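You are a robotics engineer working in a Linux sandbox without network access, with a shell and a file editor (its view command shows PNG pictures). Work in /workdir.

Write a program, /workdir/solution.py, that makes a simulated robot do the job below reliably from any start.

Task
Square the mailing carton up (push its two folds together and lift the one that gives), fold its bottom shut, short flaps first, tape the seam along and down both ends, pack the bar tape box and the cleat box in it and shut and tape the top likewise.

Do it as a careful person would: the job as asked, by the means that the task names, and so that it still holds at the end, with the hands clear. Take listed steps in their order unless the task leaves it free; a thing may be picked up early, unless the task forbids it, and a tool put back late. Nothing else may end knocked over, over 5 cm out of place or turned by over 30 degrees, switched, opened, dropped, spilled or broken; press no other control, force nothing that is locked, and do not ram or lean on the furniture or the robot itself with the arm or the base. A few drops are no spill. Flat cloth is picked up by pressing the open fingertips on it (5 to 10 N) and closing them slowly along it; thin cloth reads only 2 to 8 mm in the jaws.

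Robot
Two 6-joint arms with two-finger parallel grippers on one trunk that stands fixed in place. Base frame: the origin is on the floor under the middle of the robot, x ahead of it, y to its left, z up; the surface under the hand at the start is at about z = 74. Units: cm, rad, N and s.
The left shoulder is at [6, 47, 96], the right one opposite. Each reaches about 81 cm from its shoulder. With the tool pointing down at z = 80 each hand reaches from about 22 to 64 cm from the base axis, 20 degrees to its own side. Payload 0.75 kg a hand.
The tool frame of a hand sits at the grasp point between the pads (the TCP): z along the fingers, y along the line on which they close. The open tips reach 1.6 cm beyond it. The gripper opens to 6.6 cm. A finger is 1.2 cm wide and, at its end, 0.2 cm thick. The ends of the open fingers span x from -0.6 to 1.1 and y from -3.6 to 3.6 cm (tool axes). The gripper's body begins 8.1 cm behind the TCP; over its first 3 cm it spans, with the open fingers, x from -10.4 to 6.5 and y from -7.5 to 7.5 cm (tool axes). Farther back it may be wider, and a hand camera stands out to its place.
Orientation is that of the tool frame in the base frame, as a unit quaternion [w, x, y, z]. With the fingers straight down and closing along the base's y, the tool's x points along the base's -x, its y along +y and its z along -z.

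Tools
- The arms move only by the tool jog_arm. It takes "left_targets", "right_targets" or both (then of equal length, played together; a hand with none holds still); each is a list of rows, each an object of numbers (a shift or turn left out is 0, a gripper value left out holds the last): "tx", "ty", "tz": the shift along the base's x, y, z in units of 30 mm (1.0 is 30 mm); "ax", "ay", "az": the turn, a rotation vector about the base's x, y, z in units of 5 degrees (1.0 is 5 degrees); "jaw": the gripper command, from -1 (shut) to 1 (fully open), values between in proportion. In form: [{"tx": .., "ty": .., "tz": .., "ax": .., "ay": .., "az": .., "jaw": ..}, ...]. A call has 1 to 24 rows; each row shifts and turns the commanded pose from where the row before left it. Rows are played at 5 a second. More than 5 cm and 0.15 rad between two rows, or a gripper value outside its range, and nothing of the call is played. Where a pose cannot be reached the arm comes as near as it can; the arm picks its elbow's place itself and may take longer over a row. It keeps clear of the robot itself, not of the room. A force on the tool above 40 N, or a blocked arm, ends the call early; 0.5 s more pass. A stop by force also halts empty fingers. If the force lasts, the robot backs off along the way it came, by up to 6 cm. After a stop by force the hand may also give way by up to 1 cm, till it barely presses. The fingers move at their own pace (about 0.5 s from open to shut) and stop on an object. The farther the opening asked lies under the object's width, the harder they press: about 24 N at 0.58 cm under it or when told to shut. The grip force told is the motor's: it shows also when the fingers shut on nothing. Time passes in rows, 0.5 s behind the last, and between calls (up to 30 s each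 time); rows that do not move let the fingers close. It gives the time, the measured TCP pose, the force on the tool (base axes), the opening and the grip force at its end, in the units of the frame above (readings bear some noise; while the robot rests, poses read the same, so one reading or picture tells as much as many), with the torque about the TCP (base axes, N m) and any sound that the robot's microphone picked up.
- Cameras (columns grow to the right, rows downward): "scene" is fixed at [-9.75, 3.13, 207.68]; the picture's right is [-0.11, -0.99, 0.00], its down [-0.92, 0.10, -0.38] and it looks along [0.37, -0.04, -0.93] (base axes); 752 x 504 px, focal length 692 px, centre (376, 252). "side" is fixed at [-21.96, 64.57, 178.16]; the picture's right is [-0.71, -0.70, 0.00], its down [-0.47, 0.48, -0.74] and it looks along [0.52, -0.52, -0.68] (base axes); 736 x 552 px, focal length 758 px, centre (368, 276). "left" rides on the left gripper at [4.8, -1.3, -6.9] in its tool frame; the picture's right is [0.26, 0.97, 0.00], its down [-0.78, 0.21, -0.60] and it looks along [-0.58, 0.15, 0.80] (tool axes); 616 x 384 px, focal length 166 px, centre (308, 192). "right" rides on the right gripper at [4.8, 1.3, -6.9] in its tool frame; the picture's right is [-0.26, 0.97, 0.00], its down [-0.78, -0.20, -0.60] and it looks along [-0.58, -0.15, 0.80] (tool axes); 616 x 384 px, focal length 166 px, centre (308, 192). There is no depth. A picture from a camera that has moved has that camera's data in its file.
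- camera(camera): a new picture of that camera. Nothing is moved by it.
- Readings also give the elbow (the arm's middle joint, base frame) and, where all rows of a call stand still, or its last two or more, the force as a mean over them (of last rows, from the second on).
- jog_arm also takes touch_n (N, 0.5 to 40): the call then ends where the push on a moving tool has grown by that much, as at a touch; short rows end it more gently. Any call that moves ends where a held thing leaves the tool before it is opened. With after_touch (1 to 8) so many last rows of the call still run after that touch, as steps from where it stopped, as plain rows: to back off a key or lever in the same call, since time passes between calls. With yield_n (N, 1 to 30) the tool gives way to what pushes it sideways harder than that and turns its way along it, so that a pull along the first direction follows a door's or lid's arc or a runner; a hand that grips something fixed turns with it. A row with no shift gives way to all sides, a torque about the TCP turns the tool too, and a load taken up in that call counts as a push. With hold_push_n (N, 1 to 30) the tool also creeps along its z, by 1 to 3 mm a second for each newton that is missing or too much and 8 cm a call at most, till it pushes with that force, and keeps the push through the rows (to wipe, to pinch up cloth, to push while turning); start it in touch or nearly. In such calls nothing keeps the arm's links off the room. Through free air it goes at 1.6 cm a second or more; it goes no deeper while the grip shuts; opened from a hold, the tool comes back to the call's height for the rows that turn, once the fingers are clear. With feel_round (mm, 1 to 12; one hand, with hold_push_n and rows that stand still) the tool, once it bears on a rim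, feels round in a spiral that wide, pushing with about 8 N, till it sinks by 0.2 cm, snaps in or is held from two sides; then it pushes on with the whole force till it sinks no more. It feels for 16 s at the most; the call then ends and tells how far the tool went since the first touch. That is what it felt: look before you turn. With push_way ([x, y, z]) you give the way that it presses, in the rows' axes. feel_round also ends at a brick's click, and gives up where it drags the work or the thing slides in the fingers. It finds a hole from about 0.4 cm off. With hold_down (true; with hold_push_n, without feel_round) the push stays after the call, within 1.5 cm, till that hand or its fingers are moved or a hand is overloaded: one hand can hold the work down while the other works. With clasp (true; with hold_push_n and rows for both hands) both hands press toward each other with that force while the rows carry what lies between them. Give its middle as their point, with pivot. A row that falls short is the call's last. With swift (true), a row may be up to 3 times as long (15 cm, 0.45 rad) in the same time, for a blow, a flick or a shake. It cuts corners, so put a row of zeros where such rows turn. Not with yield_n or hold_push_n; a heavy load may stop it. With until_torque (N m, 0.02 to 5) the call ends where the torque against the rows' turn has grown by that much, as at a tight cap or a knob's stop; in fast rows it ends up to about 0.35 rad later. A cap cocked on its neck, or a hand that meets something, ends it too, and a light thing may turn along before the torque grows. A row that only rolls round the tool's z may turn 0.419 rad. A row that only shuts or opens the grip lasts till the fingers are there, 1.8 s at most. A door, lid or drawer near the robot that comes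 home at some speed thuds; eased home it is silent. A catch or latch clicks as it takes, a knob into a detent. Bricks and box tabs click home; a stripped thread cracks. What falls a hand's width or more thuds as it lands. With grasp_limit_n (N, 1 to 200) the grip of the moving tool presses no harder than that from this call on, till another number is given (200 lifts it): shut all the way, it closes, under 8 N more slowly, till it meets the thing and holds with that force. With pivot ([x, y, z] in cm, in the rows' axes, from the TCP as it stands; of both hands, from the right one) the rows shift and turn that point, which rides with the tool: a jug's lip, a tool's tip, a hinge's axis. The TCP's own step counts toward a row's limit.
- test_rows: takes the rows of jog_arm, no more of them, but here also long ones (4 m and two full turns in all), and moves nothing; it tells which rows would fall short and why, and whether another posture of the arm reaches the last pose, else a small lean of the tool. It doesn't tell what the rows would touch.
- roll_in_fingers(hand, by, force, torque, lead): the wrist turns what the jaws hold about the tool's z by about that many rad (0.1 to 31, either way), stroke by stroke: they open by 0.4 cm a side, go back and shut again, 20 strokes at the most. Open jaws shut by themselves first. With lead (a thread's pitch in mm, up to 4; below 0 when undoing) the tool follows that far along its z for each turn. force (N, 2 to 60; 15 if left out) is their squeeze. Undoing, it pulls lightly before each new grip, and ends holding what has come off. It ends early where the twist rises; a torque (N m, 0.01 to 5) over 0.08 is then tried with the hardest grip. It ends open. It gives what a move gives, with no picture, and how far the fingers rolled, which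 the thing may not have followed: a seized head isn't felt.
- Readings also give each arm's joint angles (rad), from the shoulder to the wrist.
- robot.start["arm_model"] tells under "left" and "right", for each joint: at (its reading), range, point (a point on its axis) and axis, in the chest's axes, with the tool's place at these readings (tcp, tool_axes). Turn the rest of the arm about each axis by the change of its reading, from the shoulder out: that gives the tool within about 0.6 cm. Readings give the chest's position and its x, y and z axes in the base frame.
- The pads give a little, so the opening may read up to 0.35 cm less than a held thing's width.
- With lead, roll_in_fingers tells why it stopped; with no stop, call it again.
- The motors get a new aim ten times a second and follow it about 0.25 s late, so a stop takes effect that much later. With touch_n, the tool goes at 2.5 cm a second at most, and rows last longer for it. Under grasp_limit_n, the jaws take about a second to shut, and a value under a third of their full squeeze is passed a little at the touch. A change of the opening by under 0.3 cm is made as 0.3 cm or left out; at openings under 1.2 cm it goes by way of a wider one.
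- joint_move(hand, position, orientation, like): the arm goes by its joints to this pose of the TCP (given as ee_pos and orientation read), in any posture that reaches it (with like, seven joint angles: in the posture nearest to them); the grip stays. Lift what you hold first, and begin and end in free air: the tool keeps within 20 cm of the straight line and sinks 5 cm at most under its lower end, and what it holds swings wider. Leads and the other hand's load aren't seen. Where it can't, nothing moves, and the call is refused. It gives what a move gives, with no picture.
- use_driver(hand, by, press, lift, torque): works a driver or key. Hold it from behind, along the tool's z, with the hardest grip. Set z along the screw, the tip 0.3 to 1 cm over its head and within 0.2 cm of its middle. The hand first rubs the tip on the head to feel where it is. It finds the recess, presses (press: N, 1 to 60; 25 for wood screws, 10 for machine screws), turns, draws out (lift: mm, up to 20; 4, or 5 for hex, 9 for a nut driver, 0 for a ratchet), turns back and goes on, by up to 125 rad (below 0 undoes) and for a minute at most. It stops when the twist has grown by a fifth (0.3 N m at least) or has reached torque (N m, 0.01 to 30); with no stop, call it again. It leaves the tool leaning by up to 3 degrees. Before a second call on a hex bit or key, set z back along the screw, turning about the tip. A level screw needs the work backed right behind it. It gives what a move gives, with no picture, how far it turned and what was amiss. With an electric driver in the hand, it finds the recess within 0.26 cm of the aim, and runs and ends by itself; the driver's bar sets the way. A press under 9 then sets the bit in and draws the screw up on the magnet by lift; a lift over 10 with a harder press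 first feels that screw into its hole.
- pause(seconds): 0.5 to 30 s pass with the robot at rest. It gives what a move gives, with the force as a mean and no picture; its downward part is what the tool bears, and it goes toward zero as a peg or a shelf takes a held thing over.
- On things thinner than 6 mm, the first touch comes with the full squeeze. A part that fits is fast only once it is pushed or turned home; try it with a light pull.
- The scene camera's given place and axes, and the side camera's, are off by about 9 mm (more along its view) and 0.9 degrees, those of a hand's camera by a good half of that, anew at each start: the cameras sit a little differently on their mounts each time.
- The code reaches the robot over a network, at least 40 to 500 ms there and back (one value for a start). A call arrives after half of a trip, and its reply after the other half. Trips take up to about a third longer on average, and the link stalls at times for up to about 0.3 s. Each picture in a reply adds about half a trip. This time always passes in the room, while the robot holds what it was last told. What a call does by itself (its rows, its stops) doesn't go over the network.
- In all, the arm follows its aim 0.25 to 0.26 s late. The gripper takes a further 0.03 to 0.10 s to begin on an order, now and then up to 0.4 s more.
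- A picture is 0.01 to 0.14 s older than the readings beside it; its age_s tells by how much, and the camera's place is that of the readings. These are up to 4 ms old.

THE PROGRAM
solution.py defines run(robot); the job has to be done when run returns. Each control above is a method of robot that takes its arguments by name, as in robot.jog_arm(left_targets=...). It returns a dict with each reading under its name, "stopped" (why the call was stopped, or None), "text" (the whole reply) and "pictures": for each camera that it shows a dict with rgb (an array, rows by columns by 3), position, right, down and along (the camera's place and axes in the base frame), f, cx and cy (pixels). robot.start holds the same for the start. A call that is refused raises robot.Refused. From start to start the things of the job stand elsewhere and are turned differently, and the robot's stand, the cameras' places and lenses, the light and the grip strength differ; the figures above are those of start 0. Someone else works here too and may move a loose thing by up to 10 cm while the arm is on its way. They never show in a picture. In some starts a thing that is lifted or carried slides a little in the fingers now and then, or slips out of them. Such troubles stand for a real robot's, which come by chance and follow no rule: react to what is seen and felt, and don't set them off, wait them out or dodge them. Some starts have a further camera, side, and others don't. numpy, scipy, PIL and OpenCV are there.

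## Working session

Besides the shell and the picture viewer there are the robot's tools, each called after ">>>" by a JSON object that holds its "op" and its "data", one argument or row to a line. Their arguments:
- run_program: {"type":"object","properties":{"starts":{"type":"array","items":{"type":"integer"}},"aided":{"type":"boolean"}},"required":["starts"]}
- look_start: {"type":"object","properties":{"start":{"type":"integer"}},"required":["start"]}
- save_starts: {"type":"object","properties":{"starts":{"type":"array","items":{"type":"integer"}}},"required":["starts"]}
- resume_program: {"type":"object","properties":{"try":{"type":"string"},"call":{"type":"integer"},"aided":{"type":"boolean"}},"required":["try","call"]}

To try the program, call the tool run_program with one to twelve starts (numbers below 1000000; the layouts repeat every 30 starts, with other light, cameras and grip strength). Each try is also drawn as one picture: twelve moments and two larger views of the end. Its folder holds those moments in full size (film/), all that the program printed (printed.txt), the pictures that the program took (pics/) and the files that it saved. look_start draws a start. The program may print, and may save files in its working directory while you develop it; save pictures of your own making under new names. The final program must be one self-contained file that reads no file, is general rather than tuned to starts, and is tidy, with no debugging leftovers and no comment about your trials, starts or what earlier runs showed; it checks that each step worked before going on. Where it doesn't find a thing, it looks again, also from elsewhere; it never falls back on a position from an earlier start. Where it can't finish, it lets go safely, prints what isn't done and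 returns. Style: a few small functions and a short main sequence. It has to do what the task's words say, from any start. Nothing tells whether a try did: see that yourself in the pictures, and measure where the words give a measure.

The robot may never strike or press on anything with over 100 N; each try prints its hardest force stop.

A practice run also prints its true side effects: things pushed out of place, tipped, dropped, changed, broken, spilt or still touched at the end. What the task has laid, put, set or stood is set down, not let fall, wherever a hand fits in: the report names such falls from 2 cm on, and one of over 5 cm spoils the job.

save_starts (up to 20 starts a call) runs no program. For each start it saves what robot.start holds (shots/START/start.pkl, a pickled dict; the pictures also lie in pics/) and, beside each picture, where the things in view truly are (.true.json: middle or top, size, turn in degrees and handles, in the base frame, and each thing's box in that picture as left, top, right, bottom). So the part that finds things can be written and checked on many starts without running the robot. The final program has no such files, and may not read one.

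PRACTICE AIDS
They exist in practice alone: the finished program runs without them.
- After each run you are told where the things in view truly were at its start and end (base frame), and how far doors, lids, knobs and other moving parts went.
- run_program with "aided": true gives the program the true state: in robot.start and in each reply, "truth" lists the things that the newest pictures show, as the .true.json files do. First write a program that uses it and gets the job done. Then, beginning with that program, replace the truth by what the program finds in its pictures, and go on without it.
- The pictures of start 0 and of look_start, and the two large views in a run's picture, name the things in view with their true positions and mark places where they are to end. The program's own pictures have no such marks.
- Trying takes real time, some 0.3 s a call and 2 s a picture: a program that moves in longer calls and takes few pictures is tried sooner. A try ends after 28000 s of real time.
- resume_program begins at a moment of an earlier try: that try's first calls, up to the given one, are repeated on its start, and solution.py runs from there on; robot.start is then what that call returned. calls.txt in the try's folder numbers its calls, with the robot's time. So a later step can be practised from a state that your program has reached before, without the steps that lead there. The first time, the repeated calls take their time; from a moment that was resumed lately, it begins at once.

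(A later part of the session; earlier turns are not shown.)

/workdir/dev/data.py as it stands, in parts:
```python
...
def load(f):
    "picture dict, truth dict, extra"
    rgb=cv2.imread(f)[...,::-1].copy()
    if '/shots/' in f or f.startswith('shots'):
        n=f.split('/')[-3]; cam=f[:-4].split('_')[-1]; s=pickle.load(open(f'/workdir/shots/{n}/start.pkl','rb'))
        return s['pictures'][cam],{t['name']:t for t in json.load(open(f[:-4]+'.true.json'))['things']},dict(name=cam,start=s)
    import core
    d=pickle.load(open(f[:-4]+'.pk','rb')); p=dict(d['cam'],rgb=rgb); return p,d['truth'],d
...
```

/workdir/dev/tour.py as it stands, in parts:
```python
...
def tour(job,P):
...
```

```bash
cd /workdir; cat src/c_job.py
```

```text
# ---------------------------------------------------------------- the job

def both(aims):
    """Ways for the two hands from a function of the hand's side, +1 or -1."""
    return {hand: aims(side) for hand, side in SIDES.items()}


def gun_raised(gun, angle):
    """The right hand's aim on the gun's handle, raised by the angle while the nose stays on the table."""
    point = gun.at(*HANDLE[:2], GUN_MIDDLE + 1.1) + gun.way(20 * (1 - cos(angle)), 0, 20 * sin(angle))
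    return Aim(point, pointing(gun.yaw + 180, -0.45 * angle))


class Job:
    def __init__(self, robot):
        self.rig = Rig(robot)
        self.eye = Eye(robot)
        self.boxes = {}
        self.carton = self.gun = self.gun_home = self.front = None

    # ---- getting ready

    def survey(self):
        self.rig.fly(**both(lambda side: Aim(vec(12, 20 * side, 104), pointing(-78 * side, 0), OPEN)))
        self.front, self.carton, self.gun, self.boxes = self.eye.survey()
        self.gun_home = self.gun
        self.flat_place = Spot(max(44.5, self.front + 16), -9, -90)
        self.short_place = Spot(40, -6, 90)
        self.long_place = Spot(max(38.5, self.front + 8.5), -16.5, 178)

    def box_grasp(self, name, least_tilt, ahead):
        """The most upright grasp across the box that the left arm reaches with ease."""
        box = self.boxes[name] = self.boxes[name]._replace(yaw=wrap(self.boxes[name].yaw + 45, 180) - 45)
        for tilt in range(least_tilt, 55, 5):
            grasp = tips(box.at(ahead, 0, BOXES[name][2] - 1.4), pointing(box.yaw, tilt))
            if self.rig.left.stretch(grasp) < 57:
                break
        return grasp

    def take_box(self, name, least_tilt=0, ahead=0.0):
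        """Lifts a box with the left hand; gives the hand's aim for it as a function of where it is to be."""
        rig = self.rig
        for hover in (11, 5):
            grasp = self.box_grasp(name, least_tilt, ahead)
            rig.fly(left=grasp.by(hover * (Z - grasp.R[:, 2]) / 2)._replace(jaws=OPEN))
            self.boxes[name] = self.eye.box(name, self.boxes[name])
        rig.move(1.5, left=self.box_grasp(name, least_tilt, ahead))
        opening = rig.grip("left", SHUT, limit=12)
        require(abs(opening - BOXES[name][1]) < 0.7, f"the {name} is not in the hand")
        box, grasp = self.boxes[name], rig.left.pose
        offset = (turn(Z, -box.yaw) @ (grasp.p - box.at())) * (1, 0, 1)
        rig.shift("left", 8 * Z - 3 * grasp.R[:, 2] * (1, 1, 0))

        def holding(spot, z, roll=0):
            axes = turn(Z, spot.yaw) @ turn(X, roll)
            return Aim(spot.at(z=z) + axes @ offset, axes @ turn(Z, -box.yaw) @ grasp.R)
        return holding

    def park_box(self, name, place):
        rig = self.rig
        holding = self.take_box(name)
        rig.fly(left=holding(place, 7))
        rig.move(1.5, left=holding(place, 0))
        rig.grip("left", OPEN)
        rig.shift("left", 9 * Z)
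        self.boxes[name] = self.eye.box(name, place)

    def clear_table(self):
        self.rig.stand_back()
        for name, place in (("cleat box", Spot(35.5, 27, -90)), ("bar tape box", Spot(52, 27, -90))):
            self.park_box(name, place)
        self.rig.stand_back(["left"])

    # ---- squaring the carton up

    def slide_flat(self, goal):
        """Shifts the flat carton under the right hand's fingertips."""
        R = pointing(45, 0)
        start, end = (tips(Spot(spot.x, spot.y, self.carton.yaw).at(2.5, 0, 1.0), R, OPEN)
                      for spot in (self.carton, goal))
        self.rig.fly(right=start.by(5 * Z))
        drag = 3 * (end.p - start.p) / np.linalg.norm(end.p - start.p) - 7 * Z
        self.rig.move(1.2, right=[start, start._replace(push=-7 * Z), end._replace(push=drag), end.by(4 * Z)])
        self.rig.stand_back(["right"])

    def turn_flat(self, goal):
        """Turns the flat carton under a fingertip of each hand."""
        angle = np.clip(goal.yaw - self.carton.yaw, -42, 42)

        def aim(side, share, lift=0.0, push=0):
            heading = 90 + angle * (share - 0.5)
            middle = self.carton.towards(goal, share).at(z=1.0 + lift)
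            R = turn(Z, angle * (share - 0.5)) @ pointing(-90 * side, 5)
            return tips(middle + 10 * side * vec(cos(heading), sin(heading), 0), R, SHUT, -push * Z)

        self.rig.fly(**both(lambda side: aim(side, 0, 5)))
        self.rig.move(1.0, **both(lambda side: [aim(side, 0)] + [aim(side, s, push=6) for s in (0, 0.33, 0.67, 1)]
                                  + [aim(side, 1, 4)]))
        self.rig.stand_back()

    def lay_flat_straight(self):
        turning_place = Spot(39, -4, -90)
        for _ in range(8):
            self.carton = self.eye.flat(self.carton)
            if abs(self.carton.yaw + 90) > 7:
                if self.carton.near(turning_place, 3, 180):
                    self.turn_flat(turning_place)
                else:
                    self.slide_flat(turning_place)
            elif not self.carton.near(self.flat_place, 1.5, 180):
                self.slide_flat(self.flat_place)
            else:
                return
        raise Trouble("the flat carton does not come to its place")

    def loosen(self, front):
        """Holds the lower layer down by its longer flap and lifts the right fold off its dead point."""
        rig = self.rig
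        pin_axes, wedge_axes = pointing(front.yaw + 90, 48, 90), pointing(front.yaw + 180, 55, 90)

        def pin(y, z):
            return tips(front.at(-3.5, y, z), pin_axes, OPEN, y=-3.5 * np.sign(pin_axes[2, 1]))

        def wedge(x, z):
            return tips(front.at(x, -10.8, z), wedge_axes, OPEN, y=-3.5 * np.sign(wedge_axes[2, 1]))

        rig.fly(left=[pin(-12, 14), pin(-13.6, 3.5)], right=[wedge(26, 14), wedge(26, 3.5)])
        rig.move(1.0, left=pin(-13.6, 1.8), right=wedge(26, 1.8))
        table = rig.touch("left", -Z, 3.5)[2]
        wedge_height = (rig.touch("right", -Z, 3.5) - wedge(26, 0).p)[2]
        rig.fly(0.8, left=pin(-13.6, 2), right=wedge(26, wedge_height + 1))
        for y in (-13.4, -13.2, -13, -12.7, -12.4, -12, -11.6, -11.2):
            aim = pin(y, 0)
            aim.p[2] = rig.left.aim.p[2] + 0.7 * (table + 0.65 - rig.left.pose.p[2])
            rig.move(0.4, left=aim)
        lightly = rig.left.aim
        rig.shift("left", front.way(0, 0.3, -1.2), 0.4)
        require(0.12 < rig.left.pose.p[2] - table < 0.7, "the finger is not on the lower flap")
        rig.move(0.7, right=[wedge(x, z + wedge_height) for x, z in ((25, 0.1), (22.6, 0.1), (22.1, 1.2), (21.1, 5.2), (19.4, 8.2))])
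        rig.wait(2)
        rig.move(1.0, right=[wedge(21.5, 3.5), wedge(27, 3)])
        rig.move(0.8, left=[lightly.by(0.3 * Z), lightly.by(front.way(0, -2.5, 0.6))])
        rig.fly(left=[rig.left.aim.by(3 * Z), pin(-13, 14)], right=wedge(28, 10))

    def push_folds(self, front, start):
        """Pushes the folds together and lifts the right one, on past square, as the corners spring back."""
        rig, found, front = self.rig, front, front._replace(y=min(front.y - 1, -7))

        def stop(angle, push=4):
            """The left fingers at the foot of the left wall; they duck as it leans over them."""
            z, tilt = np.interp(angle, (80, 104), (0, 2.3)), np.interp(angle, (55, 104), (42, 67))
            return tips(front.at(z * cos(angle) / sin(angle) - LENGTH / 2 - 0.3, 0, z),
                        pointing(front.yaw, tilt), OPEN, front.way(push), x=0.6)

        def fold(angle, push=4, out=0.0):
            """The right fingers with their sides on the right fold, leaning as the right wall does."""
            tilt = np.interp(angle, (55, 70, 100, 130), (12, 8, -17, -8))
            drop = np.interp(angle, (30, 60, 100, 135), (2.5, 2.2, 2.5, 3.0))
            x = LENGTH / 2 + 0.2 + out + WIDTH * cos(angle) - drop * np.tan(np.radians(min(tilt, 90 - angle)))
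            return tips(front.at(x, 0, max(1.5, WIDTH * sin(angle) - drop)),
                        pointing(front.yaw + 180, tilt), OPEN, front.way(-push), x=-0.6)

        behind = stop(start, 0).by(vec(0, found.y - front.y + 2, 0))
        rig.fly(left=[behind.by(6 * Z), behind.by(2.5 * Z)], right=fold(start, 0, 3).by(9 * Z))
        table = (rig.touch("left", -Z, 4) - behind.p) * Z
        rig.fly(0.8, left=behind.by(table + 0.8 * Z))
        rig.move(0.7, left=[behind.by(table + 0.1 * Z), stop(start, 1).by(table + 0.1 * Z)])
        rig.move(1.0, right=[fold(start, 0, 3), fold(start, 0)])
        angles = np.linspace(start, 133, 12)
        rig.move(0.7, left=[stop(angle).by(table - 0.2 * Z) for angle in angles], right=[fold(angle) for angle in angles])
        rig.wait(3)
        rig.move(1.0, left=[stop(110, 0).by(table + front.way(-out, 0, up)) for out, up in ((2, 0), (5, 1), (6, 4))],
                 right=[fold(105, 0, 1).by(Z), fold(90, 0, 3).by(4 * Z), fold(90, 0, 5).by(8 * Z)])

    def bend(self):
        front, angle = self.eye.lying(self.carton)
        if angle < 5:
            self.loosen(front)
        elif angle < 80:
            self.push_folds(front, angle)
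        self.rig.stand_back()
        self.carton = front

    def square_up(self):
        self.carton, angle = self.eye.lying(self.carton)
        require(abs(angle - 90) < 15, "the carton is not square")

    def stand_up(self):
        """Takes the lying carton by a bottom flap and stands it on its top flaps."""
        rig, lying = self.rig, self.carton
        heading = np.interp(lying.x, (42, 44.5), (34, 24))
        R, point = pointing(heading, 90, -90), lying.at(3, -10.7, WIDTH + 0.4)
        rig.fly(right=[Aim(vec(28, -22, 100), pointing(heading, 55, -90), OPEN), Aim(point - 4.5 * R[:, 2], R)])
        rig.move(1.5, right=Aim(point, R))
        require(rig.grip("right", SHUT) > 0.1, "the flap is not in the hand")
        goal = Spot(self.short_place.x, min(lying.y, -7.5), lying.yaw)
        edge, middle = lying.at(0, DEPTH / 2 + LONG_FLAP), lying.at(z=WIDTH / 2 + 0.2)
        path = []
        for angle in range(10, 91, 10):
            tip = turn(lying.way(-1), angle)
            centre = lying.towards(goal, angle / 90).at(z=(tip @ (middle - edge))[2] + np.interp(angle, (40, 90), (0.6, 2)))
            path.append(Aim(centre + tip @ (point - middle), tip @ R))
        rig.move(2.0, right=path)
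        rig.shift("right", -2 * Z, 0.7)
        rig.grip("right", 3.3)
        rig.shift("right", 4.5 * Z - 3 * Y)
        rig.stand_back(["right"])
        self.carton = self.eye.standing(goal._replace(yaw=goal.yaw + 180), "bottom")
        self.swing("bottom", self.short_place)

    # ---- shutting an end

    def swing(self, end, goal):
        """Carries the carton to a place by one of its upright long flaps."""
        rig = self.rig
        for _ in range(3):
            if self.carton.near(goal, 2.5, 7):
                return

            def aim(spot, lift):
                return Aim(spot.at(-4, WIDTH / 2, RIM[end] + 5.5 + lift), pointing(spot.yaw, 10, 180))

            rig.fly(right=aim(self.carton, 5)._replace(jaws=4.5))
            rig.move(1.5, right=aim(self.carton, 0))
            require(rig.grip("right", SHUT) > 0.1, "the flap is not in the hand")
            rig.move(1.5, right=[aim(self.carton.towards(goal, share), 1.5) for share in np.linspace(0, 1, 7)])
            rig.move(0.7, right=aim(goal, 0))
            rig.grip("right", 3.3)
            rig.shift("right", 5 * Z)
            rig.stand_back(["right"])
            self.carton = self.eye.standing(goal, end)
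        raise Trouble("the carton does not come to its place")

    def fold_short_flaps(self, end):
        """Folds both short flaps in at once and pinches them far past level, so that they stay level."""
        rig, carton = self.rig, self.carton

        def way(*points, jaws=OPEN):
            def aims(side):
                R = turn(carton.way(0, 1), 8 * side) @ pointing(carton.yaw - 90, 15)
                return [tips(carton.at(side * (LENGTH / 2 - inward), -2.5, RIM[end] + z), R, jaws)
                        for inward, z in points]
            return both(aims)

        rig.fly(**way((-6, 10)))
        rig.move(1.0, **way((-6, 4.8), (-1.5, 4.6), (0.8, 3), (1, 0), (1, -3.4)))
        with suppress(Slipped):
            rig.move(rest=3, limit=200, **way((0.5, -3.4), jaws=1.7))
        rig.wait(3)
        rig.move(rest=2, **way((1, -3.4)))
        rig.move(2.0, **way((1, 3), (0, 10)))
        rig.stand_back()
        self.carton = self.eye.standing(carton, end)

    def holding(self, end, x, y, z, down=0, inward=0):
        """The left hand's aim with its nearer fingertip over the carton."""
        R = pointing(-64, 52)
        return tips(self.carton.at(-x, -y, RIM[end] + 0.25 + z), R, OPEN, self.carton.way(0, inward, -down),
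                    y=-3.3 * np.sign(R[0, 1]))

    def fold_long_flaps(self, end):
        """Folds both long flaps in at once and leaves a left fingertip on each."""
        self.swing(end, self.long_place)
        rig, carton = self.rig, self.carton

        def left(*place):
            return self.holding(end, *place)

        def right(x, y, z, down=0, inward=0):
            return tips(carton.at(-x, y, RIM[end] + 0.25 + z), pointing(carton.yaw - 100, 40), SHUT,
                        carton.way(0, -inward, -down))

        arc = [(WIDTH / 2 - 5 * sin(a) - 0.3 * cos(a), 5 * cos(a) - 0.3 * sin(a), 3.5 * sin(a), 3 * cos(a))
               for a in (20, 40, 58)]
        rig.fly(left=[left(0, 15, 12), left(0, 10, 5)], right=[right(0, 11, 12), right(0, 10, 5)])
        rig.move(1.0, left=[left(0, *place) for place in arc], right=[right(0, *place) for place in arc])
        rig.move(1.0, right=[right(0, 3, 0.8, 4), right(0, 3.2, 0, 9)])
        rig.move(1.0, left=[left(-2.5, 1, 2.2, 2), left(-3.5, -2.2, 2, 2), left(-3.5, -2.2, 0, 20)])
        rig.move(right=[right(0, 3.4, 2), right(0, 12, 12)])
        rig.stand_back(["right"])
        self.carton = self.eye.shut(carton, end)

    # ---- the tape gun

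    def take_gun(self):
        """Lifts the gun by its handle, so that it hangs nose down with the handle's end against the hand."""
        rig = self.rig
        for hover in (12, 5):
            rig.fly(right=gun_raised(self.gun, 0).by(hover * Z)._replace(jaws=OPEN))
            self.gun = self.eye.gun(self.gun)
        rig.move(1.2, right=gun_raised(self.gun, 0))
        require(1.7 < rig.grip("right", SHUT, limit=11) < 2.8, "the gun is not in the hand")
        rig.right.load = GUN_WEIGHT
        raised = gun_raised(self.gun, 45).by(2 * Z)
        seated = raised._replace(R=pointing(self.gun.yaw + 180, -30))
        rig.move(1.5, 4, rest=2, right=[gun_raised(self.gun, angle) for angle in (15, 30, 45)] + [raised, seated])
        rig.grip("right", SHUT)
        rig.shift("right", 8 * Z)

    def put_gun_back(self):
        rig, home = self.rig, self.gun_home
        rig.fly(2, 4.5, right=gun_raised(home, 45).by(6 * Z))
        rig.move(1.5, 4, right=gun_raised(home, 35))
        rig.right.load = 0.0
        with suppress(Slipped):
            rig.move(1.5, 4, rest=2, limit=11, right=[gun_raised(home, 18), gun_raised(home, 0).by(-0.3 * Z)])
        rig.grip("right", OPEN)
        rig.shift("right", 10 * Z)
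        self.gun = self.eye.gun(home)

    def rolling(self, end, x, z, pitch, down=0):
        """The right hand's aim with the roller x beyond the carton's middle and z above its lid."""
        along, across = self.carton.way(-1), self.carton.way(0, -1)
        gun = turn(along, 3) @ np.column_stack([cos(pitch) * Z + sin(pitch) * along,
                                                sin(pitch) * Z - cos(pitch) * along, -across])
        roller, axes = self.held_gun
        R = gun @ axes.T
        return Aim(self.carton.at(-x, 0, RIM[end] + 0.25 + z) - R @ roller, R, push=-down * Z)

    def roll(self, end, *points):
        """Takes the roller through the points, and steers against what has pushed it off the seam."""
        arm, across = self.rig.right, self.carton.way(0, 1)
        self.rig.move(1.0, 3.0, rest=2, right=[self.rolling(end, *point) for point in points])
        aside = (arm.pose.p - arm.aim.p + (arm.pose.R - arm.aim.R) @ self.held_gun[0]) @ across
        arm.bias[:3] -= 0.7 * aside * across

    def sight_roller(self, end):
        self.held_gun = self.eye.held_gun(self.rig.right.pose, self.carton, end)

    def press_on_wall(self, end, x, z, pitch):
        """Moves the roller in from x till the wrist feels it press with 5 N; tells the x aimed at."""
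        arm, inward = self.rig.right, -np.sign(x)
        self.roll(end, (x - 2.5 * inward, z, pitch))
        arm.anchor()
        self.roll(end, (x, z, pitch))
        free = arm.torque
        for x in x + inward * np.arange(2, 10, 0.6):
            self.roll(end, (x, z, pitch))
            lever = (arm.pose.p[2] - TABLE - RIM[end] - z) / 100
            if abs((arm.torque - free) @ self.carton.way(0, 1)) > 5.2 * lever:
                return x
        raise Trouble("the roller does not meet the end wall")

    def roll_lid(self, end, stops):
        """Rolls along the seam, and keeps the pressure by following the lid's height as it is felt."""
        arm, z = self.rig.right, 1.2
        for x in stops:
            self.roll(end, (x, z, 163, 12))
            if x > -7:
                z += np.clip(arm.pose.p[2] - arm.aim.p[2], -1, 1)
        return z - 1.2

    def tape(self, end):
        rig = self.rig
        self.held_gun = HELD_GUN
        rig.fly(2, 4.5, right=[self.rolling(end, 14, 5, 165).by(-18 * Y), self.rolling(end, 15, 4, 165)])
        self.sight_roller(end)
        self.roll(end, (15.5, 2, 168))
        self.sight_roller(end)
        x = self.press_on_wall(end, 13.5, -4.6, 175)
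        self.roll(end, (x, -3, 175))
        self.roll(end, (x, -1, 175))
        self.roll(end, (12, 2.4, 168), (8.5, 2.4, 165))
        self.roll_lid(end, (8, 5))
        rig.move(1.5, left=[self.holding(end, -3.5, -2.2, 2), self.holding(end, -1, 5, 2),
                            self.holding(end, -1, 5, 0, 20)])
        self.carton = self.eye.shut(self.carton, end)
        lid = self.roll_lid(end, (2, -2, -6, -14))
        self.roll(end, (-14.5, lid, 145), (-15.5, lid - 1, 120))
        self.sight_roller(end)
        x = self.press_on_wall(end, -13.5, -1, 120)
        self.roll(end, (x, -3.4, 120))
        self.roll(end, (-10, -5.5, 140), (-12, -5.5, 155), (-18, -3, 155), (-18, 5, 160))

    def finish_tape(self, end):
        self.put_gun_back()
        self.rig.stand_back()
        self.carton = self.eye.shut(self.carton, end)

    # ---- turning over and packing

    def turn_over(self):
        """Clasps the carton between the hands' fingertips and rolls it over."""
        rig, start = self.rig, Spot(self.carton.x, max(self.carton.y, -15), wrap(self.carton.yaw, 180))
        aside = start.y - self.carton.y
        goal, middle = Spot(40, -8, 0), (RIM["bottom"] + 0.25) / 2

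        def way(*points):
            def aim(side, share, lift, gap, push=0):
                spot = start.towards(goal, share)
                R = turn(Z, spot.yaw) @ turn(X, 3 * side) @ turn(Y, 270 - 180 * share) @ pointing(-90 * side, 90)
                point = spot.at(0, side * (WIDTH / 2 + 0.2 + gap), middle + lift)
                return tips(point, R, 2.0, spot.way(0, -side * push))
            return both(lambda side: [aim(side, *point) for point in points])

        rig.fly(left=way((0, 14, 8), (0, 3, 3))["left"], right=way((0, 14, 8 + aside), (0, 3, 3 + aside))["right"])
        rig.move(0.8, **way((0, 0.4, 1.5), (0, 0.4, 0), (0, 0.4, 0, 7)))
        rig.move(1.5, **way(*[(share, 6, 0, 7) for share in np.linspace(0, 1, 13)]))
        rig.move(0.8, **way((1, 0.2, 0, 7), (1, 0.2, 0), (1, 1, 3)))
        rig.move(**way((1, 14, 8)))
        rig.stand_back()
        self.carton = self.eye.standing(goal._replace(yaw=180), "top")

    def pack_box(self, name, entry, aside, roll):
        """Takes a box in lengthwise, turns it across and sets it down; the hand leans to get near an end."""
        rig, (length, width, _) = self.rig, BOXES[name]
        lengthwise = self.carton._replace(yaw=self.carton.yaw - 180)
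        across = lengthwise._replace(yaw=lengthwise.yaw + 90).moved((WIDTH - length) / 2 - 1)
        inside, place, floor = across.moved(0, entry), across.moved(0, aside), 2 * BOARD + width / 2 * abs(sin(roll))
        holding = self.take_box(name, 25, 3.3)
        rig.fly(left=[rig.left.aim.by(12 * Z), holding(lengthwise, 19.5)])
        rig.move(1.5, left=[holding(lengthwise.towards(across, share), 15) for share in (0, 0.25, 0.5, 0.75, 1)]
                 + [holding(inside, 6), holding(inside, floor + 1.7, roll / 2), holding(place, floor + 1.7, roll)])
        rig.touch("left", -Z, 3)
        rig.grip("left", OPEN)
        rig.move(1.5, left=[holding(place, 4.5, roll), holding(across, 8), holding(across, 19.5)])
        rig.stand_back(["left"])
        self.carton = self.eye.standing(self.carton, "top")

    def pack(self):
        self.swing("top", self.short_place._replace(y=0))
        self.pack_box("cleat box", -2, -4.9, -18)
        self.pack_box("bar tape box", 1.5, 0.5, 0)


def steps(job):
    return [("survey", job.survey), ("clear", job.clear_table), ("lay", job.lay_flat_straight), 
            ("loosen", job.bend), ("push", job.bend), ("bend", job.bend), ("square", job.square_up), ("stand", job.stand_up),
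            ("short1", lambda: job.fold_short_flaps("bottom")), ("long1", lambda: job.fold_long_flaps("bottom")),
            ("gun1", job.take_gun), ("tape1", lambda: job.tape("bottom")), ("back1", lambda: job.finish_tape("bottom")),
            ("over", job.turn_over), ("pack", job.pack),
            ("short2", lambda: job.fold_short_flaps("top")), ("long2", lambda: job.fold_long_flaps("top")),
            ("gun2", job.take_gun), ("tape2", lambda: job.tape("top")), ("back2", lambda: job.finish_tape("top"))]
```

```bash
cd /workdir; cat dev/wrap.py; cat dev/prep; cat dev/data.py dev/ev.py; cat dev/build; cat dev/sum; cat dev/ed.py; ls runs | tail -20; ls runs/103_start13
```

```text
"development wrapper: logging, checkpoints, truth"
import sys,pickle,traceback,os,cv2,numpy as np,core,time
from core import *
np.set_printoptions(precision=2,suppress=True,linewidth=220,floatmode='maxprec')
A=np.array
class Proxy:
    def __init__(s,rb): s.rb=rb; s.start=rb.start; s.Refused=rb.Refused; s.n=0; s.truth={}; s.last=rb.start; s.note(rb.start); s.fresh=set()
    def note(s,r):
        s.fresh=set()
        for t in r.get('truth') or []: s.truth[t['name']]=t; s.fresh.add(t['name'])
    def call(s,f,**k):
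        r=getattr(s.rb,f)(**k); s.n+=1; s.note(r)
        if f!='camera': s.last=r
        else: s.pic=r['pictures'][k['camera']]; s.cam=k['camera']
        for k in r:
            if 'out of reach' in k: print('SHORT',k[:5],r[k][:110])
        if r.get('stopped'): print('STOP',r['stopped'][:120])
        if r.get('sound'): print('SOUND',r['sound'])
        return r
    def jog_arm(s,**k): return s.call('jog_arm',**k)
    def pause(s,**k): return s.call('pause',**k)
    def camera(s,**k): return s.call('camera',**k)
    def T(s,n): return s.truth.get(n) or s.truth.get('mailing carton '+n)
def state(P):
    c=P.T('mailing carton'); t=''
    for e in('bottom','top'): t+=' '+e[0]+':'+','.join('%.0f'%P.T(f'{w} {e} flap')['now'] if P.T(f'{w} {e} flap') else '?' for w in('left','right','front','back'))
    zs='  z:'+','.join('%.1f'%(P.T(w+' wall')['centre'][2]-74) if f'mailing carton {w} wall' in P.fresh else '-' for w in('left','back','right'))
    t=zs+t
    return f"box {c['centre']} yaw {c['yaw']:.0f} tilt {c['tilt']} wall {(P.T('left wall') or {}).get('now')}{t}" if c else ''
def gun_frame(P,R):
    g=P.T('red tape gun'); c=A(g['centre']); d=c-g['handles'][0]; d/=np.linalg.norm(d); n=np.cross(d,-R[:,1]); n/=np.linalg.norm(n); e=np.cross(n,d); a=np.arctan2(1.73,9.37)
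    G=np.column_stack([d*np.cos(a)-e*np.sin(a),d*np.sin(a)+e*np.cos(a),n]); return c+G@ROLLER,G
class Truth:
    "what Eye tells, from the true state"
    def __init__(s,P): s.P=P
    def cams(s,m,a):
        return [c for c in {'box':['left'],'gun':['right'],'held_gun':['right','scene'],'tips':['side','scene'],'survey':['side','scene']}.get(m,['scene']) if c in s.P.start['pictures'] or c!='side']
    def tips(s): return None
    def spot(s,n): t=s.P.T(n); return Spot(*t['centre'][:2],t['yaw'])
    def survey(s): return FRONT.get(int(os.getcwd().split('start')[-1])%30 if 'start' in os.getcwd() else 0,22),s.flat(None),s.gun(None),{n:s.spot(n) for n in BOXES}
    def box(s,n,guess): return s.spot(n)
    def gun(s,guess):
        if not s.P.T('red tape gun'):
            import glob,json
            n=int(os.getcwd().split('start')[-1])%30
            for f in glob.glob(f'/workdir/shots/{n}/pics/*.true.json'):
                for t in json.load(open(f))['things']:
                    if t['name']=='red tape gun': return Spot(*t['centre'][:2],t['yaw'])
            return Spot(45,-55,15)
        return s.spot('red tape gun')
    def flat(s,guess): return s.spot('mailing carton').moved(7)
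    def lying(s,guess): return s.spot('mailing carton'),next(abs(k-s.P.T(w+' wall')['now']) for w,k in(('left',0),('right',0),('back',180)) if f'mailing carton {w} wall' in s.P.fresh)
    def standing(s,guess,end):
        f=s.P.T('mailing carton'); c=(A(f['centre'])+s.P.T('back wall')['centre'])/2 if {'mailing carton','mailing carton back wall'}<=s.P.fresh else s.P.T('inside')['top']
        return Spot(c[0],c[1],guess.yaw+wrap(s.P.T('inside')['yaw']-guess.yaw,180))
    shut=standing
    def held_gun(s,pose):
        r,G=gun_frame(s.P,pose.R); t=pose.R.T@G[:,0]
        print('   held: roller',pose.R.T@(r-pose.p),'beta %.0f play %.0f'%(np.degrees(np.arctan2(t[0],t[2])),np.degrees(np.arcsin(t[1]))))
        return pose.R.T@(r-pose.p),pose.R.T@G
FRONT={0: 25.75, 1: 30.5, 2: 25.25, 3: 23.125, 4: 24.75, 5: 27.4375, 6: 26.75, 7: 23.75, 8: 21.0, 9: 26.5, 10: 30.75, 11: 30.0, 12: 6.6875, 13: 30.0, 14: 16.5, 15: 21.0, 16: 28.25, 17: 25.25, 18: 28.5, 19: 31.25, 20: 31.5, 21: 16.5, 22: 23.0, 23: 26.0, 24: 24.0, 25: 29.75, 26: 24.25, 27: 26.5, 28: 24.75, 29: 29.5}
def save_pic(P,name,extra=None):
    d=dict(P.pic); cv2.imwrite(name+'.png',d.pop('rgb')[...,::-1])
    pickle.dump(dict(cam=d,name=P.cam,truth={k:P.truth[k] for k in P.fresh},**(extra or {})),open(name+'.pk','wb'))
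class Spy:
    def __init__(s,P,job,mode): s.P,s.job,s.mode,s.real=P,job,mode,job.eye; s.true=Truth(P)
    def __getattr__(s,m):
        def f(*a):
            for c in s.true.cams(m,a):
                s.P.camera(camera=c); save_pic(s.P,'%03d_%s'%(s.P.n,m+('_'+c if m in('held_gun','tips','survey') else '')),dict(args=a,poses={h:tuple(x.pose[:2]) for h,x in s.job.rig.arms.items()}))
            v=getattr(s.true,m)(*a)
            if m not in('held_gun','tips'): print('  see',s.P.n,m,rnd(v),state(s.P) if m not in('box','gun') else '')
            return v
        return f
def rnd(v):
    if isinstance(v,dict): return {k:rnd(x) for k,x in v.items()}
    if isinstance(v,(tuple,list)): return tuple(rnd(x) for x in v)
    return round(float(v),1) if np.isscalar(v) and not isinstance(v,str) else v
def inspect(P,job,end):
    c=job.carton; rig=job.rig; z=RIM[end]
    try:
        for name,a in (('near',Aim(c.at(17,3,z+2),pointing(50,25,-45))),('far',Aim(c.at(-20,4,z+1),pointing(190,-30)))):
            rig.fly(right=[Aim(c.at(0,14,z+9),pointing(70,30)),a.by(7*Z),a]); P.camera(camera='right'); save_pic(P,'i_'+end+'_'+name,dict(carton=c,pose=tuple(rig.right.pose[:2]))); rig.shift('right',7*Z)
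        rig.stand_back(['right'])
    except Trouble as e: print('inspect',e)
def run(robot,cfg):
    sys.stdout=open('log.txt','w',buffering=1); P=Proxy(robot); job=Job(P); t0=time.time()
    if 'from' in cfg:
        ck=pickle.load(open(cfg['from'],'rb')); P.n=ck['n']; P.truth=ck['truth']; job.__dict__.update(ck['job']); job.eye.__dict__.update(ck.get('eye',{}))
        if 'call' in cfg: P.n=int(cfg['call'])
        else:
            for h,a in job.rig.arms.items(): a.__dict__.update(ck['arms'][h])
        cfg['step']=cfg.get('at',cfg['step'])
    eye=job.eye; job.eye=Spy(P,job,cfg.get('eye','truth')); watch=cfg.get('watch','').split(','); move=Rig.move; cur=['x']
    def logged(s,*a,**k):
        try: move(s,*a,**k)
        finally:
            fr=[f for f in traceback.extract_stack() if f.filename.endswith('core.py') and f.name not in('fly','shift','grip','move','stand_back','roll','run','<lambda>','touch')]
            w=cur[0] in watch or (fr and fr[-1].name in watch); r=P.last; t=''
            for h in SIDES:
                if h in k:
                    m=s.arms[h]; t+=f" {h[0].upper()} {np.round(m.pose.p,1)} d{np.round(m.pose.p-m.aim.p,1)} F{np.round(r[h+'_force'])} T{m.torque} w{m.opening}"
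            line=f"#{P.n} {fr[-1].name if fr else ''}:{fr[-1].lineno if fr else ''}{t}"; open('moves.txt','a').write(line+'\n')
            if w and not any(f.name in('fly','stand_back') for f in traceback.extract_stack()):
                P.camera(camera=cfg.get('cam','scene')); save_pic(P,'w%03d'%P.n); print(line)
                if cur[0].startswith('tape') and s.right.opening<3 and 'right' in k:
                    p,G=gun_frame(P,s.right.pose.R); c=Truth(P).standing(job.carton,0); C=turn(Z,c.yaw+180); x=C.T@G[:,0]; t=s.right.pose.R.T@G[:,0]
                    print('      roller',np.round(C.T@(p-c.at(z=RIM['bottom' if cur[0][-1]=='1' else 'top']+.25)),1),'u %.0f lean %.0f beta %.0f play %.0f'%(180-np.degrees(np.arctan2(x[0],-x[2])),np.degrees(np.arcsin(x[1])),np.degrees(np.arctan2(t[0],t[2])),np.degrees(np.arcsin(t[1]))),rnd(c))
                else: print('     ',state(P),*([(P.T(n)['centre'],P.T(n)['yaw'],P.T(n)['tilt']) for n in BOXES if n in P.fresh] if cur[0] in('pack','short2') else []))
    def split(s,*a,**k):
        hs=[h for h in SIDES if h in k]; fr=[f.name for f in traceback.extract_stack()]
        if all(isinstance(k[h],list) for h in hs) and set(fr)&set(cfg.get('split','').split(',')) and 'fly' not in fr:
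            for i in range(max(len(k[h]) for h in hs)): logged(s,*a,**{**k,**{h:k[h][min(i,len(k[h])-1)] for h in hs}})
        else: logged(s,*a,**k)
    Rig.move=split
    go='from' not in cfg
    try:
        if "x" in cfg: exec(cfg["x"],globals(),dict(job=job,P=P,rig=job.rig))
        for name,step in steps(job):
            go=go or name==cfg['step']
            if not go: continue
            cur[0]=name
            pickle.dump(dict(n=P.n,truth=P.truth,job={k:v for k,v in job.__dict__.items() if k not in('rig','eye')},eye={k:v for k,v in eye.__dict__.items() if k not in('robot','rig')},arms={h:dict(a.__dict__) for h,a in job.rig.arms.items()}),open(f'ck_{name}.pkl','wb')); open(f'ck_{name}.n','w').write(str(P.n))
            if name==cfg.get('to'): break
            print('==',name,P.n,'t',P.last.get('time_s'),'real %.0f'%(time.time()-t0)); step()
            if name.startswith('back') and cfg.get('inspect')=='both': inspect(P,job,'bottom' if name=='back1' else 'top')
    except Trouble as e:
        print('TROUBLE',cur[0],e,[(f.name,f.lineno) for f in traceback.extract_tb(e.__traceback__)[1:]])
        P.camera(camera='scene'); save_pic(P,'trouble'); print(state(P))
    except Exception: traceback.print_exc(file=sys.stdout)
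    if cfg.get('inspect') in RIM: inspect(P,job,cfg['inspect'])
    print('end',P.n,'real %.0f'%(time.time()-t0))
#!/usr/bin/env python3
"prep [from=TRY:step] [to=step] [watch=a,b] [eye=truth|both|real] [x=...]: sets up the dev solution.py"
import sys,json,os,glob,pickle
os.system('/workdir/dev/build'); cfg=dict(a.split('=',1) for a in sys.argv[1:])
if 'from' in cfg:
    t,s=cfg['from'].split(':'); f=glob.glob(f'/workdir/runs/{t}*/ck_{s}.pkl')[0]; cfg['from']=f; cfg['step']=s
    print('resume',f.split('/')[-2],'call',int(open(f[:-4]+'.n').read()))
open('/workdir/solution.py','w').write(f"import sys; sys.path.insert(0,'/workdir/dev')\nimport wrap\ndef run(robot): wrap.run(robot,{cfg!r})\n")
os.system('cp /workdir/dev/core.py /workdir/hist/core_%03d.py'%(int(sorted(os.listdir('/workdir/runs'))[-1][:3])+1))
"dataset access"
import cv2,json,glob,pickle,numpy as np,sys
sys.path.insert(0,'/workdir/dev')
def load(f):
    "picture dict, truth dict, extra"
    rgb=cv2.imread(f)[...,::-1].copy()
    if '/shots/' in f or f.startswith('shots'):
        n=f.split('/')[-3]; cam=f[:-4].split('_')[-1]; s=pickle.load(open(f'/workdir/shots/{n}/start.pkl','rb'))
        return s['pictures'][cam],{t['name']:t for t in json.load(open(f[:-4]+'.true.json'))['things']},dict(name=cam,start=s)
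    import core
    d=pickle.load(open(f[:-4]+'.pk','rb')); p=dict(d['cam'],rgb=rgb); return p,d['truth'],d
def files(pat): return sorted(glob.glob('/workdir/'+pat))
def grid(ims,cols,name='/workdir/m.png'):
    h=max(i.shape[0] for i in ims); w=max(i.shape[1] for i in ims); ims=[cv2.copyMakeBorder(i,0,h-i.shape[0],0,w-i.shape[1],0) for i in ims]
    ims+=[ims[0]*0]*(-len(ims)%cols); cv2.imwrite(name,np.vstack([np.hstack(ims[i:i+cols]) for i in range(0,len(ims),cols)])[...,::-1])
"offline evaluation helpers"
from data import *
import core,time
from core import *
np.set_printoptions(precision=2,suppress=True,linewidth=200)
class Fake:
    def __init__(s,p): s.p=p; s.Refused=Exception
    def camera(s,camera): return {'pictures':{camera:s.p}}
def overlay(p,v,shape,size=300,text='',pad=25,color=(0,0,255)):
    P=np.clip(np.vstack([v.project(c) for _,c in shape]),0,p['rgb'].shape[1::-1]); lo,hi=P.min(0)-pad,P.max(0)+pad; c=(lo+hi)/2; k=size/max(hi-lo); M=np.array([[k,0,size/2-k*c[0]],[0,k,size/2-k*c[1]]])
    im=cv2.warpAffine(p['rgb'],M,(size,size),flags=cv2.INTER_CUBIC)
    for _,q in shape: cv2.polylines(im,[cv2.convexHull(np.rint(8*(np.clip(v.project(q),-999,1999)@M[:,:2].T+M[:,2])).astype(np.int32))],True,color,1,cv2.LINE_AA,3)
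    cv2.putText(im,text,(2,12),0,.42,(255,0,255),1); return im
def spot(t): return Spot(*t['centre'][:2],t['yaw'])
def err(a,b,period=360): return np.r_[a[0]-b[0],a[1]-b[1],wrap(a[2]-b[2],period)]
def calibrated(run):
    e=Eye(None)
    for f in files(f'runs/{run}/*tips_scene.png'):
        p,T,d=load(f); e.robot=Fake(p); e.calibrate([Aim(*d['poses'][h]) for h in SIDES])
    return e
#!/bin/sh
cd /workdir; cat src/a_base.py src/b_eye.py src/c_job.py > dev/core.py
#!/bin/bash
for d in ${@:-$(/workdir/dev/last)}; do echo "--- $d"; grep -v "see [0-9]* box\|survey" $d/log.txt | sed 's/box \[[^]]*\] yaw [-0-9]* //; s/^  see //; s/tilt 90 //; s/tilt 0 //; s/\(flat ([^)]*)\).*/\1/; s/\(lying (([^)]*)[^)]*)\).*/\1/; s/\.0\([,)]\)/\1/g; s/, /,/g' | cut -c1-130 | tr '\n' '|' | sed 's/|==/\n==/g' | sed 's/ t [0-9.]* real [0-9]*//'; echo; done
class Ed:
    def __init__(s,p): s.p='/workdir/'+p; s.s=open(s.p).read()
    def sub(s,a,b):
        assert s.s.count(a)==1,(s.s.count(a),a); s.s=s.s.replace(a,b); open(s.p,'w').write(s.s)
    def block(s,a,b,new):
        assert s.s.count(a)==1,(s.s.count(a),a); i=s.s.index(a); j=s.s.index(b,i+1) if b else len(s.s); s.s=s.s[:i]+new+s.s[j:]; open(s.p,'w').write(s.s)
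J=Ed('src/c_job.py'); B=Ed('src/a_base.py'); V=Ed('src/b_eye.py'); W=Ed('dev/wrap.py'); D=Ed('dev/dry.py')
088_start5
089_start5
090_start5
091_start5
092_start5
093_start13
093_start5
093_start9
094_start9
095_start9
096_start9
097_start9
098_start9
099_start9
100_start9
101_start9
102_start9
103_start13
103_start20
103_start9
002_survey_side.pk
002_survey_side.png
003_survey_scene.pk
003_survey_scene.png
047_box.pk
047_box.png
049_box.pk
049_box.png
calls.txt
film
film.png
log.txt
moves.txt
pics
printed.txt
solution.py
t_left_01.pk
t_left_01.png
t_left_02.pk
t_left_02.png
t_left_03.pk
t_left_03.png
t_left_04.pk
t_left_04.png
t_left_05.pk
t_left_05.png
t_left_06.pk
t_left_06.png
t_left_07.pk
t_left_07.png
t_left_08.pk
t_left_08.png
t_left_09.pk
t_left_09.png
t_right_01.pk
t_right_01.png
t_right_02.pk
t_right_02.png
t_right_03.pk
t_right_03.png
t_right_04.pk
t_right_04.png
t_right_05.pk
t_right_05.png
t_right_06.pk
t_right_06.png
t_right_07.pk
t_right_07.png
t_right_08.pk
t_right_08.png
t_right_09.pk
t_right_09.png
tour.pkl
trouble.pk
trouble.png
```

```bash
cd /workdir; cat > dev/t2.py <<'E'
import pickle,glob,numpy as np
np.set_printoptions(precision=2,suppress=True,linewidth=200)
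for r in sorted(glob.glob('runs/103_start*')):
    rows=pickle.load(open(r+'/tour.pkl','rb'))
    print(r,len(rows))
    for x in rows[:3]: print(x)
    break
d=pickle.load(open('runs/103_start13/t_left_01.pk','rb'))
print(d)
E
python3 dev/t2.py; nproc
```

```text
runs/103_start13 34
{'pose': (array([36.15,  5.66, 89.82]), array([[-0.55, -0.27,  0.79],
       [-0.18,  0.96,  0.21],
       [-0.81, -0.03, -0.58]])), 'q': array([ 1.26,  0.61,  1.51, -1.04,  1.23,  2.05]), 'box': {'name': 'cleat box', 'centre': [37.1, 4.9, 89.8], 'size': [9.5, 4.8, 3.0], 'yaw': -163.0, 'tilt': 56, 'foot_top_z': [84.9, 94.7]}, 'torque': array([0.13, 0.09, 0.1 ])}
{'pose': (array([37.3 , -9.18, 90.28]), array([[ 0.23,  0.35,  0.91],
       [ 0.81,  0.44, -0.38],
       [-0.54,  0.83, -0.18]])), 'q': array([ 1.31,  0.83,  1.37, -1.84,  0.94,  1.24]), 'box': {'name': 'cleat box', 'centre': [37.3, -11.0, 90.5], 'size': [9.5, 4.8, 3.0], 'yaw': 71.0, 'tilt': 79, 'foot_top_z': [85.8, 95.3]}, 'torque': array([-0.12,  0.02,  0.16])}
{'pose': (array([ 30.49, -12.79,  93.88]), array([[ 0.43,  0.64,  0.63],
       [ 0.88, -0.15, -0.45],
       [-0.2 ,  0.75, -0.63]])), 'q': array([ 1.34,  0.68,  1.19, -0.88,  0.73, -0.07]), 'box': {'name': 'cleat box', 'centre': [30.7, -14.1, 93.5], 'size': [9.5, 4.8, 3.0], 'yaw': 63.0, 'tilt': 50, 'foot_top_z': [89.9, 97.0]}, 'torque': array([0.05, 0.01, 0.11])}
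{'cam': {'position': array([29.79, -5.54, 95.7 ]), 'right': array([-0.35,  0.61, -0.71]), 'down': array([0.4 , 0.78, 0.47]), 'along': array([ 0.85, -0.12, -0.52]), 'f': 166.5, 'cx': 308.0, 'cy': 192.0, 'age_s': 0.041}, 'name': 'left', 'truth': {'red tape gun': {'name': 'red tape gun', 'centre': [52.4, -57.2, 76.9], 'size': [30.7, 12.5, 5.8], 'yaw': 11.0, 'tilt': 0, 'foot_top_z': [74.0, 79.8], 'handles': [[43.5, -60.6, 76.9]]}, 'mailing carton left bottom flap': {'name': 'mailing carton left bottom flap', 'centre': [44.7, -13.2, 74.8], 'handles': [[41.4, -14.4, 74.9]], 'moves': 'turns', 'axis': [-0.32, -0.95, 0.03], 'pivot': [48.1, -14.3, 74.8], 'now': 0.0, 'shut_open': [90.0, 0.0]}, 'mailing carton front top flap': {'name': 'mailing carton front top flap', 'centre': [59.7, -21.4, 74.2], 'handles': [[62.3, -22.3, 74.2]], 'moves': 'turns', 'axis': [-0.32, -0.95, 0.0], 'pivot': [56.4, -20.3, 74.2], 'now': 0.0, 'shut_open': [90.0, 0.0]}, 'mailing carton back wall': {'name': 'mailing carton back wall', 'centre': [47.1, -31.9, 75.1], 'moves': 'turns', 'axis': [-0.95, 0.32, 0.0], 'pivot': [43.9, -41.4, 74.9], 'now': 178.0, 'shut_open': [90.0, 0.0]}, 'mailing carton left wall': {'name': 'mailing carton left wall', 'centre': [52.5, -15.8, 74.8], 'moves': 'turns', 'axis': [-0.95, 0.32, 0.0], 'pivot': [50.3, -22.4, 74.9], 'now': 2.0, 'shut_open': [90.0, 0.0]}, 'mailing carton': {'name': 'mailing carton', 'centre': [51.6, -18.6, 74.2], 'size': [20.0, 10.1, 0.4], 'yaw': -109.0, 'tilt': 0, 'foot_top_z': [74.0, 74.3]}, 'cleat box': {'name': 'cleat box', 'centre': [42.8, 5.5, 75.5], 'size': [9.5, 4.8, 3.0], 'yaw': 169.0, 'tilt': 0, 'foot_top_z': [74.0, 77.0]}, 'mailing carton front bottom flap': {'name': 'mailing carton front bottom flap', 'centre': [43.4, -15.9, 74.2], 'handles': [[41.8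, -11.9, 74.2]], 'moves': 'turns', 'axis': [0.32, 0.95, 0.0], 'pivot': [46.8, -17.0, 74.2], 'now': 0.0, 'shut_open': [90.0, 0.0]}, 'mailing carton back top flap': {'name': 'mailing carton back top flap', 'centre': [55.3, -34.7, 75.1], 'handles': [[57.9, -35.5, 75.1]], 'moves': 'turns', 'axis': [0.32, 0.95, 0.0], 'pivot': [51.9, -33.5, 75.1], 'now': 0.0, 'shut_open': [90.0, 0.0]}, 'mailing carton back bottom flap': {'name': 'mailing carton back bottom flap', 'centre': [38.9, -29.1, 75.1], 'handles': [[35.3, -31.3, 75.1]], 'moves': 'turns', 'axis': [-0.32, -0.95, 0.0], 'pivot': [42.3, -30.3, 75.1], 'now': 0.0, 'shut_open': [90.0, 0.0]}, 'bar tape box': {'name': 'bar tape box', 'centre': [57.0, 7.0, 76.5], 'size': [11.0, 5.2, 5.0], 'yaw': -90.0, 'tilt': 0, 'foot_top_z': [74.0, 79.0]}, 'mailing carton inside': {'name': 'mailing carton inside', 'top': [47.3, -17.2, 81.3], 'size': [18.8, 12.8], 'yaw': -109.0}, 'mailing carton left top flap': {'name': 'mailing carton left top flap', 'centre': [60.3, -18.4, 74.8], 'handles': [[62.9, -19.3, 74.8]], 'moves': 'turns', 'axis': [0.32, 0.95, -0.03], 'pivot': [56.9, -17.3, 74.8], 'now': 0.0, 'shut_open': [90.0, 0.0]}}, 'pose': (array([36.89, -6.64, 91.11]), array([[-0.89, -0.13,  0.44],
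       [-0.39,  0.73, -0.56],
       [-0.25, -0.67, -0.7 ]])), 'q': array([ 1.09,  0.56,  1.47, -0.39,  0.36,  1.71]), 'all': {'mailing carton': {'name': 'mailing carton', 'centre': [51.6, -18.6, 74.2], 'size': [20.0, 10.1, 0.4], 'yaw': -109.0, 'tilt': 0, 'foot_top_z': [74.0, 74.3]}, 'bar tape box': {'name': 'bar tape box', 'centre': [57.0, 7.0, 76.5], 'size': [11.0, 5.2, 5.0], 'yaw': -90.0, 'tilt': 0, 'foot_top_z': [74.0, 79.0]}, 'mailing carton inside': {'name': 'mailing carton inside', 'top': [47.3, -17.2, 81.3], 'size': [18.8, 12.8], 'yaw': -109.0}, 'cleat box': {'name': 'cleat box', 'centre': [42.8, 5.5, 75.5], 'size': [9.5, 4.8, 3.0], 'yaw': 169.0, 'tilt': 0, 'foot_top_z': [74.0, 77.0]}, 'mailing carton back bottom flap': {'name': 'mailing carton back bottom flap', 'centre': [38.9, -29.1, 75.1], 'handles': [[35.3, -31.3, 75.1]], 'moves': 'turns', 'axis': [-0.32, -0.95, 0.0], 'pivot': [42.3, -30.3, 75.1], 'now': 0.0, 'shut_open': [90.0, 0.0]}, 'mailing carton back wall': {'name': 'mailing carton back wall', 'centre': [47.1, -31.9, 75.1], 'moves': 'turns', 'axis': [-0.95, 0.32, 0.0], 'pivot': [43.9, -41.4, 74.9], 'now': 178.0, 'shut_open': [90.0, 0.0]}, 'mailing carton front bottom flap': {'name': 'mailing carton front bottom flap', 'centre': [43.4, -15.9, 74.2], 'handles': [[41.8, -11.9, 74.2]], 'moves': 'turns', 'axis': [0.32, 0.95, 0.0], 'pivot': [46.8, -17.0, 74.2], 'now': 0.0, 'shut_open': [90.0, 0.0]}, 'mailing carton left bottom flap': {'name': 'mailing carton left bottom flap', 'centre': [44.7, -13.2, 74.8], 'handles': [[41.4, -14.4, 74.9]], 'moves': 'turns', 'axis': [-0.32, -0.95, 0.03], 'pivot': [48.1, -14.3, 74.8], 'now': 0.0, 'shut_open': [90.0, 0.0]}, 'mailing carton left wall': {'name': 'mailing carton left wall', 'centre': [52.5, -15.8, 74.8], 'moves':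 'turns', 'axis': [-0.95, 0.32, 0.0], 'pivot': [50.3, -22.4, 74.9], 'now': 2.0, 'shut_open': [90.0, 0.0]}, 'mailing carton back top flap': {'name': 'mailing carton back top flap', 'centre': [55.3, -34.7, 75.1], 'handles': [[57.9, -35.5, 75.1]], 'moves': 'turns', 'axis': [0.32, 0.95, 0.0], 'pivot': [51.9, -33.5, 75.1], 'now': 0.0, 'shut_open': [90.0, 0.0]}, 'mailing carton front top flap': {'name': 'mailing carton front top flap', 'centre': [59.7, -21.4, 74.2], 'handles': [[62.3, -22.3, 74.2]], 'moves': 'turns', 'axis': [-0.32, -0.95, 0.0], 'pivot': [56.4, -20.3, 74.2], 'now': 0.0, 'shut_open': [90.0, 0.0]}, 'mailing carton left top flap': {'name': 'mailing carton left top flap', 'centre': [60.3, -18.4, 74.8], 'handles': [[62.9, -19.3, 74.8]], 'moves': 'turns', 'axis': [0.32, 0.95, -0.03], 'pivot': [56.9, -17.3, 74.8], 'now': 0.0, 'shut_open': [90.0, 0.0]}, 'red tape gun': {'name': 'red tape gun', 'centre': [52.4, -57.2, 76.9], 'size': [30.7, 12.5, 5.8], 'yaw': 11.0, 'tilt': 0, 'foot_top_z': [74.0, 79.8], 'handles': [[43.5, -60.6, 76.9]]}}}
2
```

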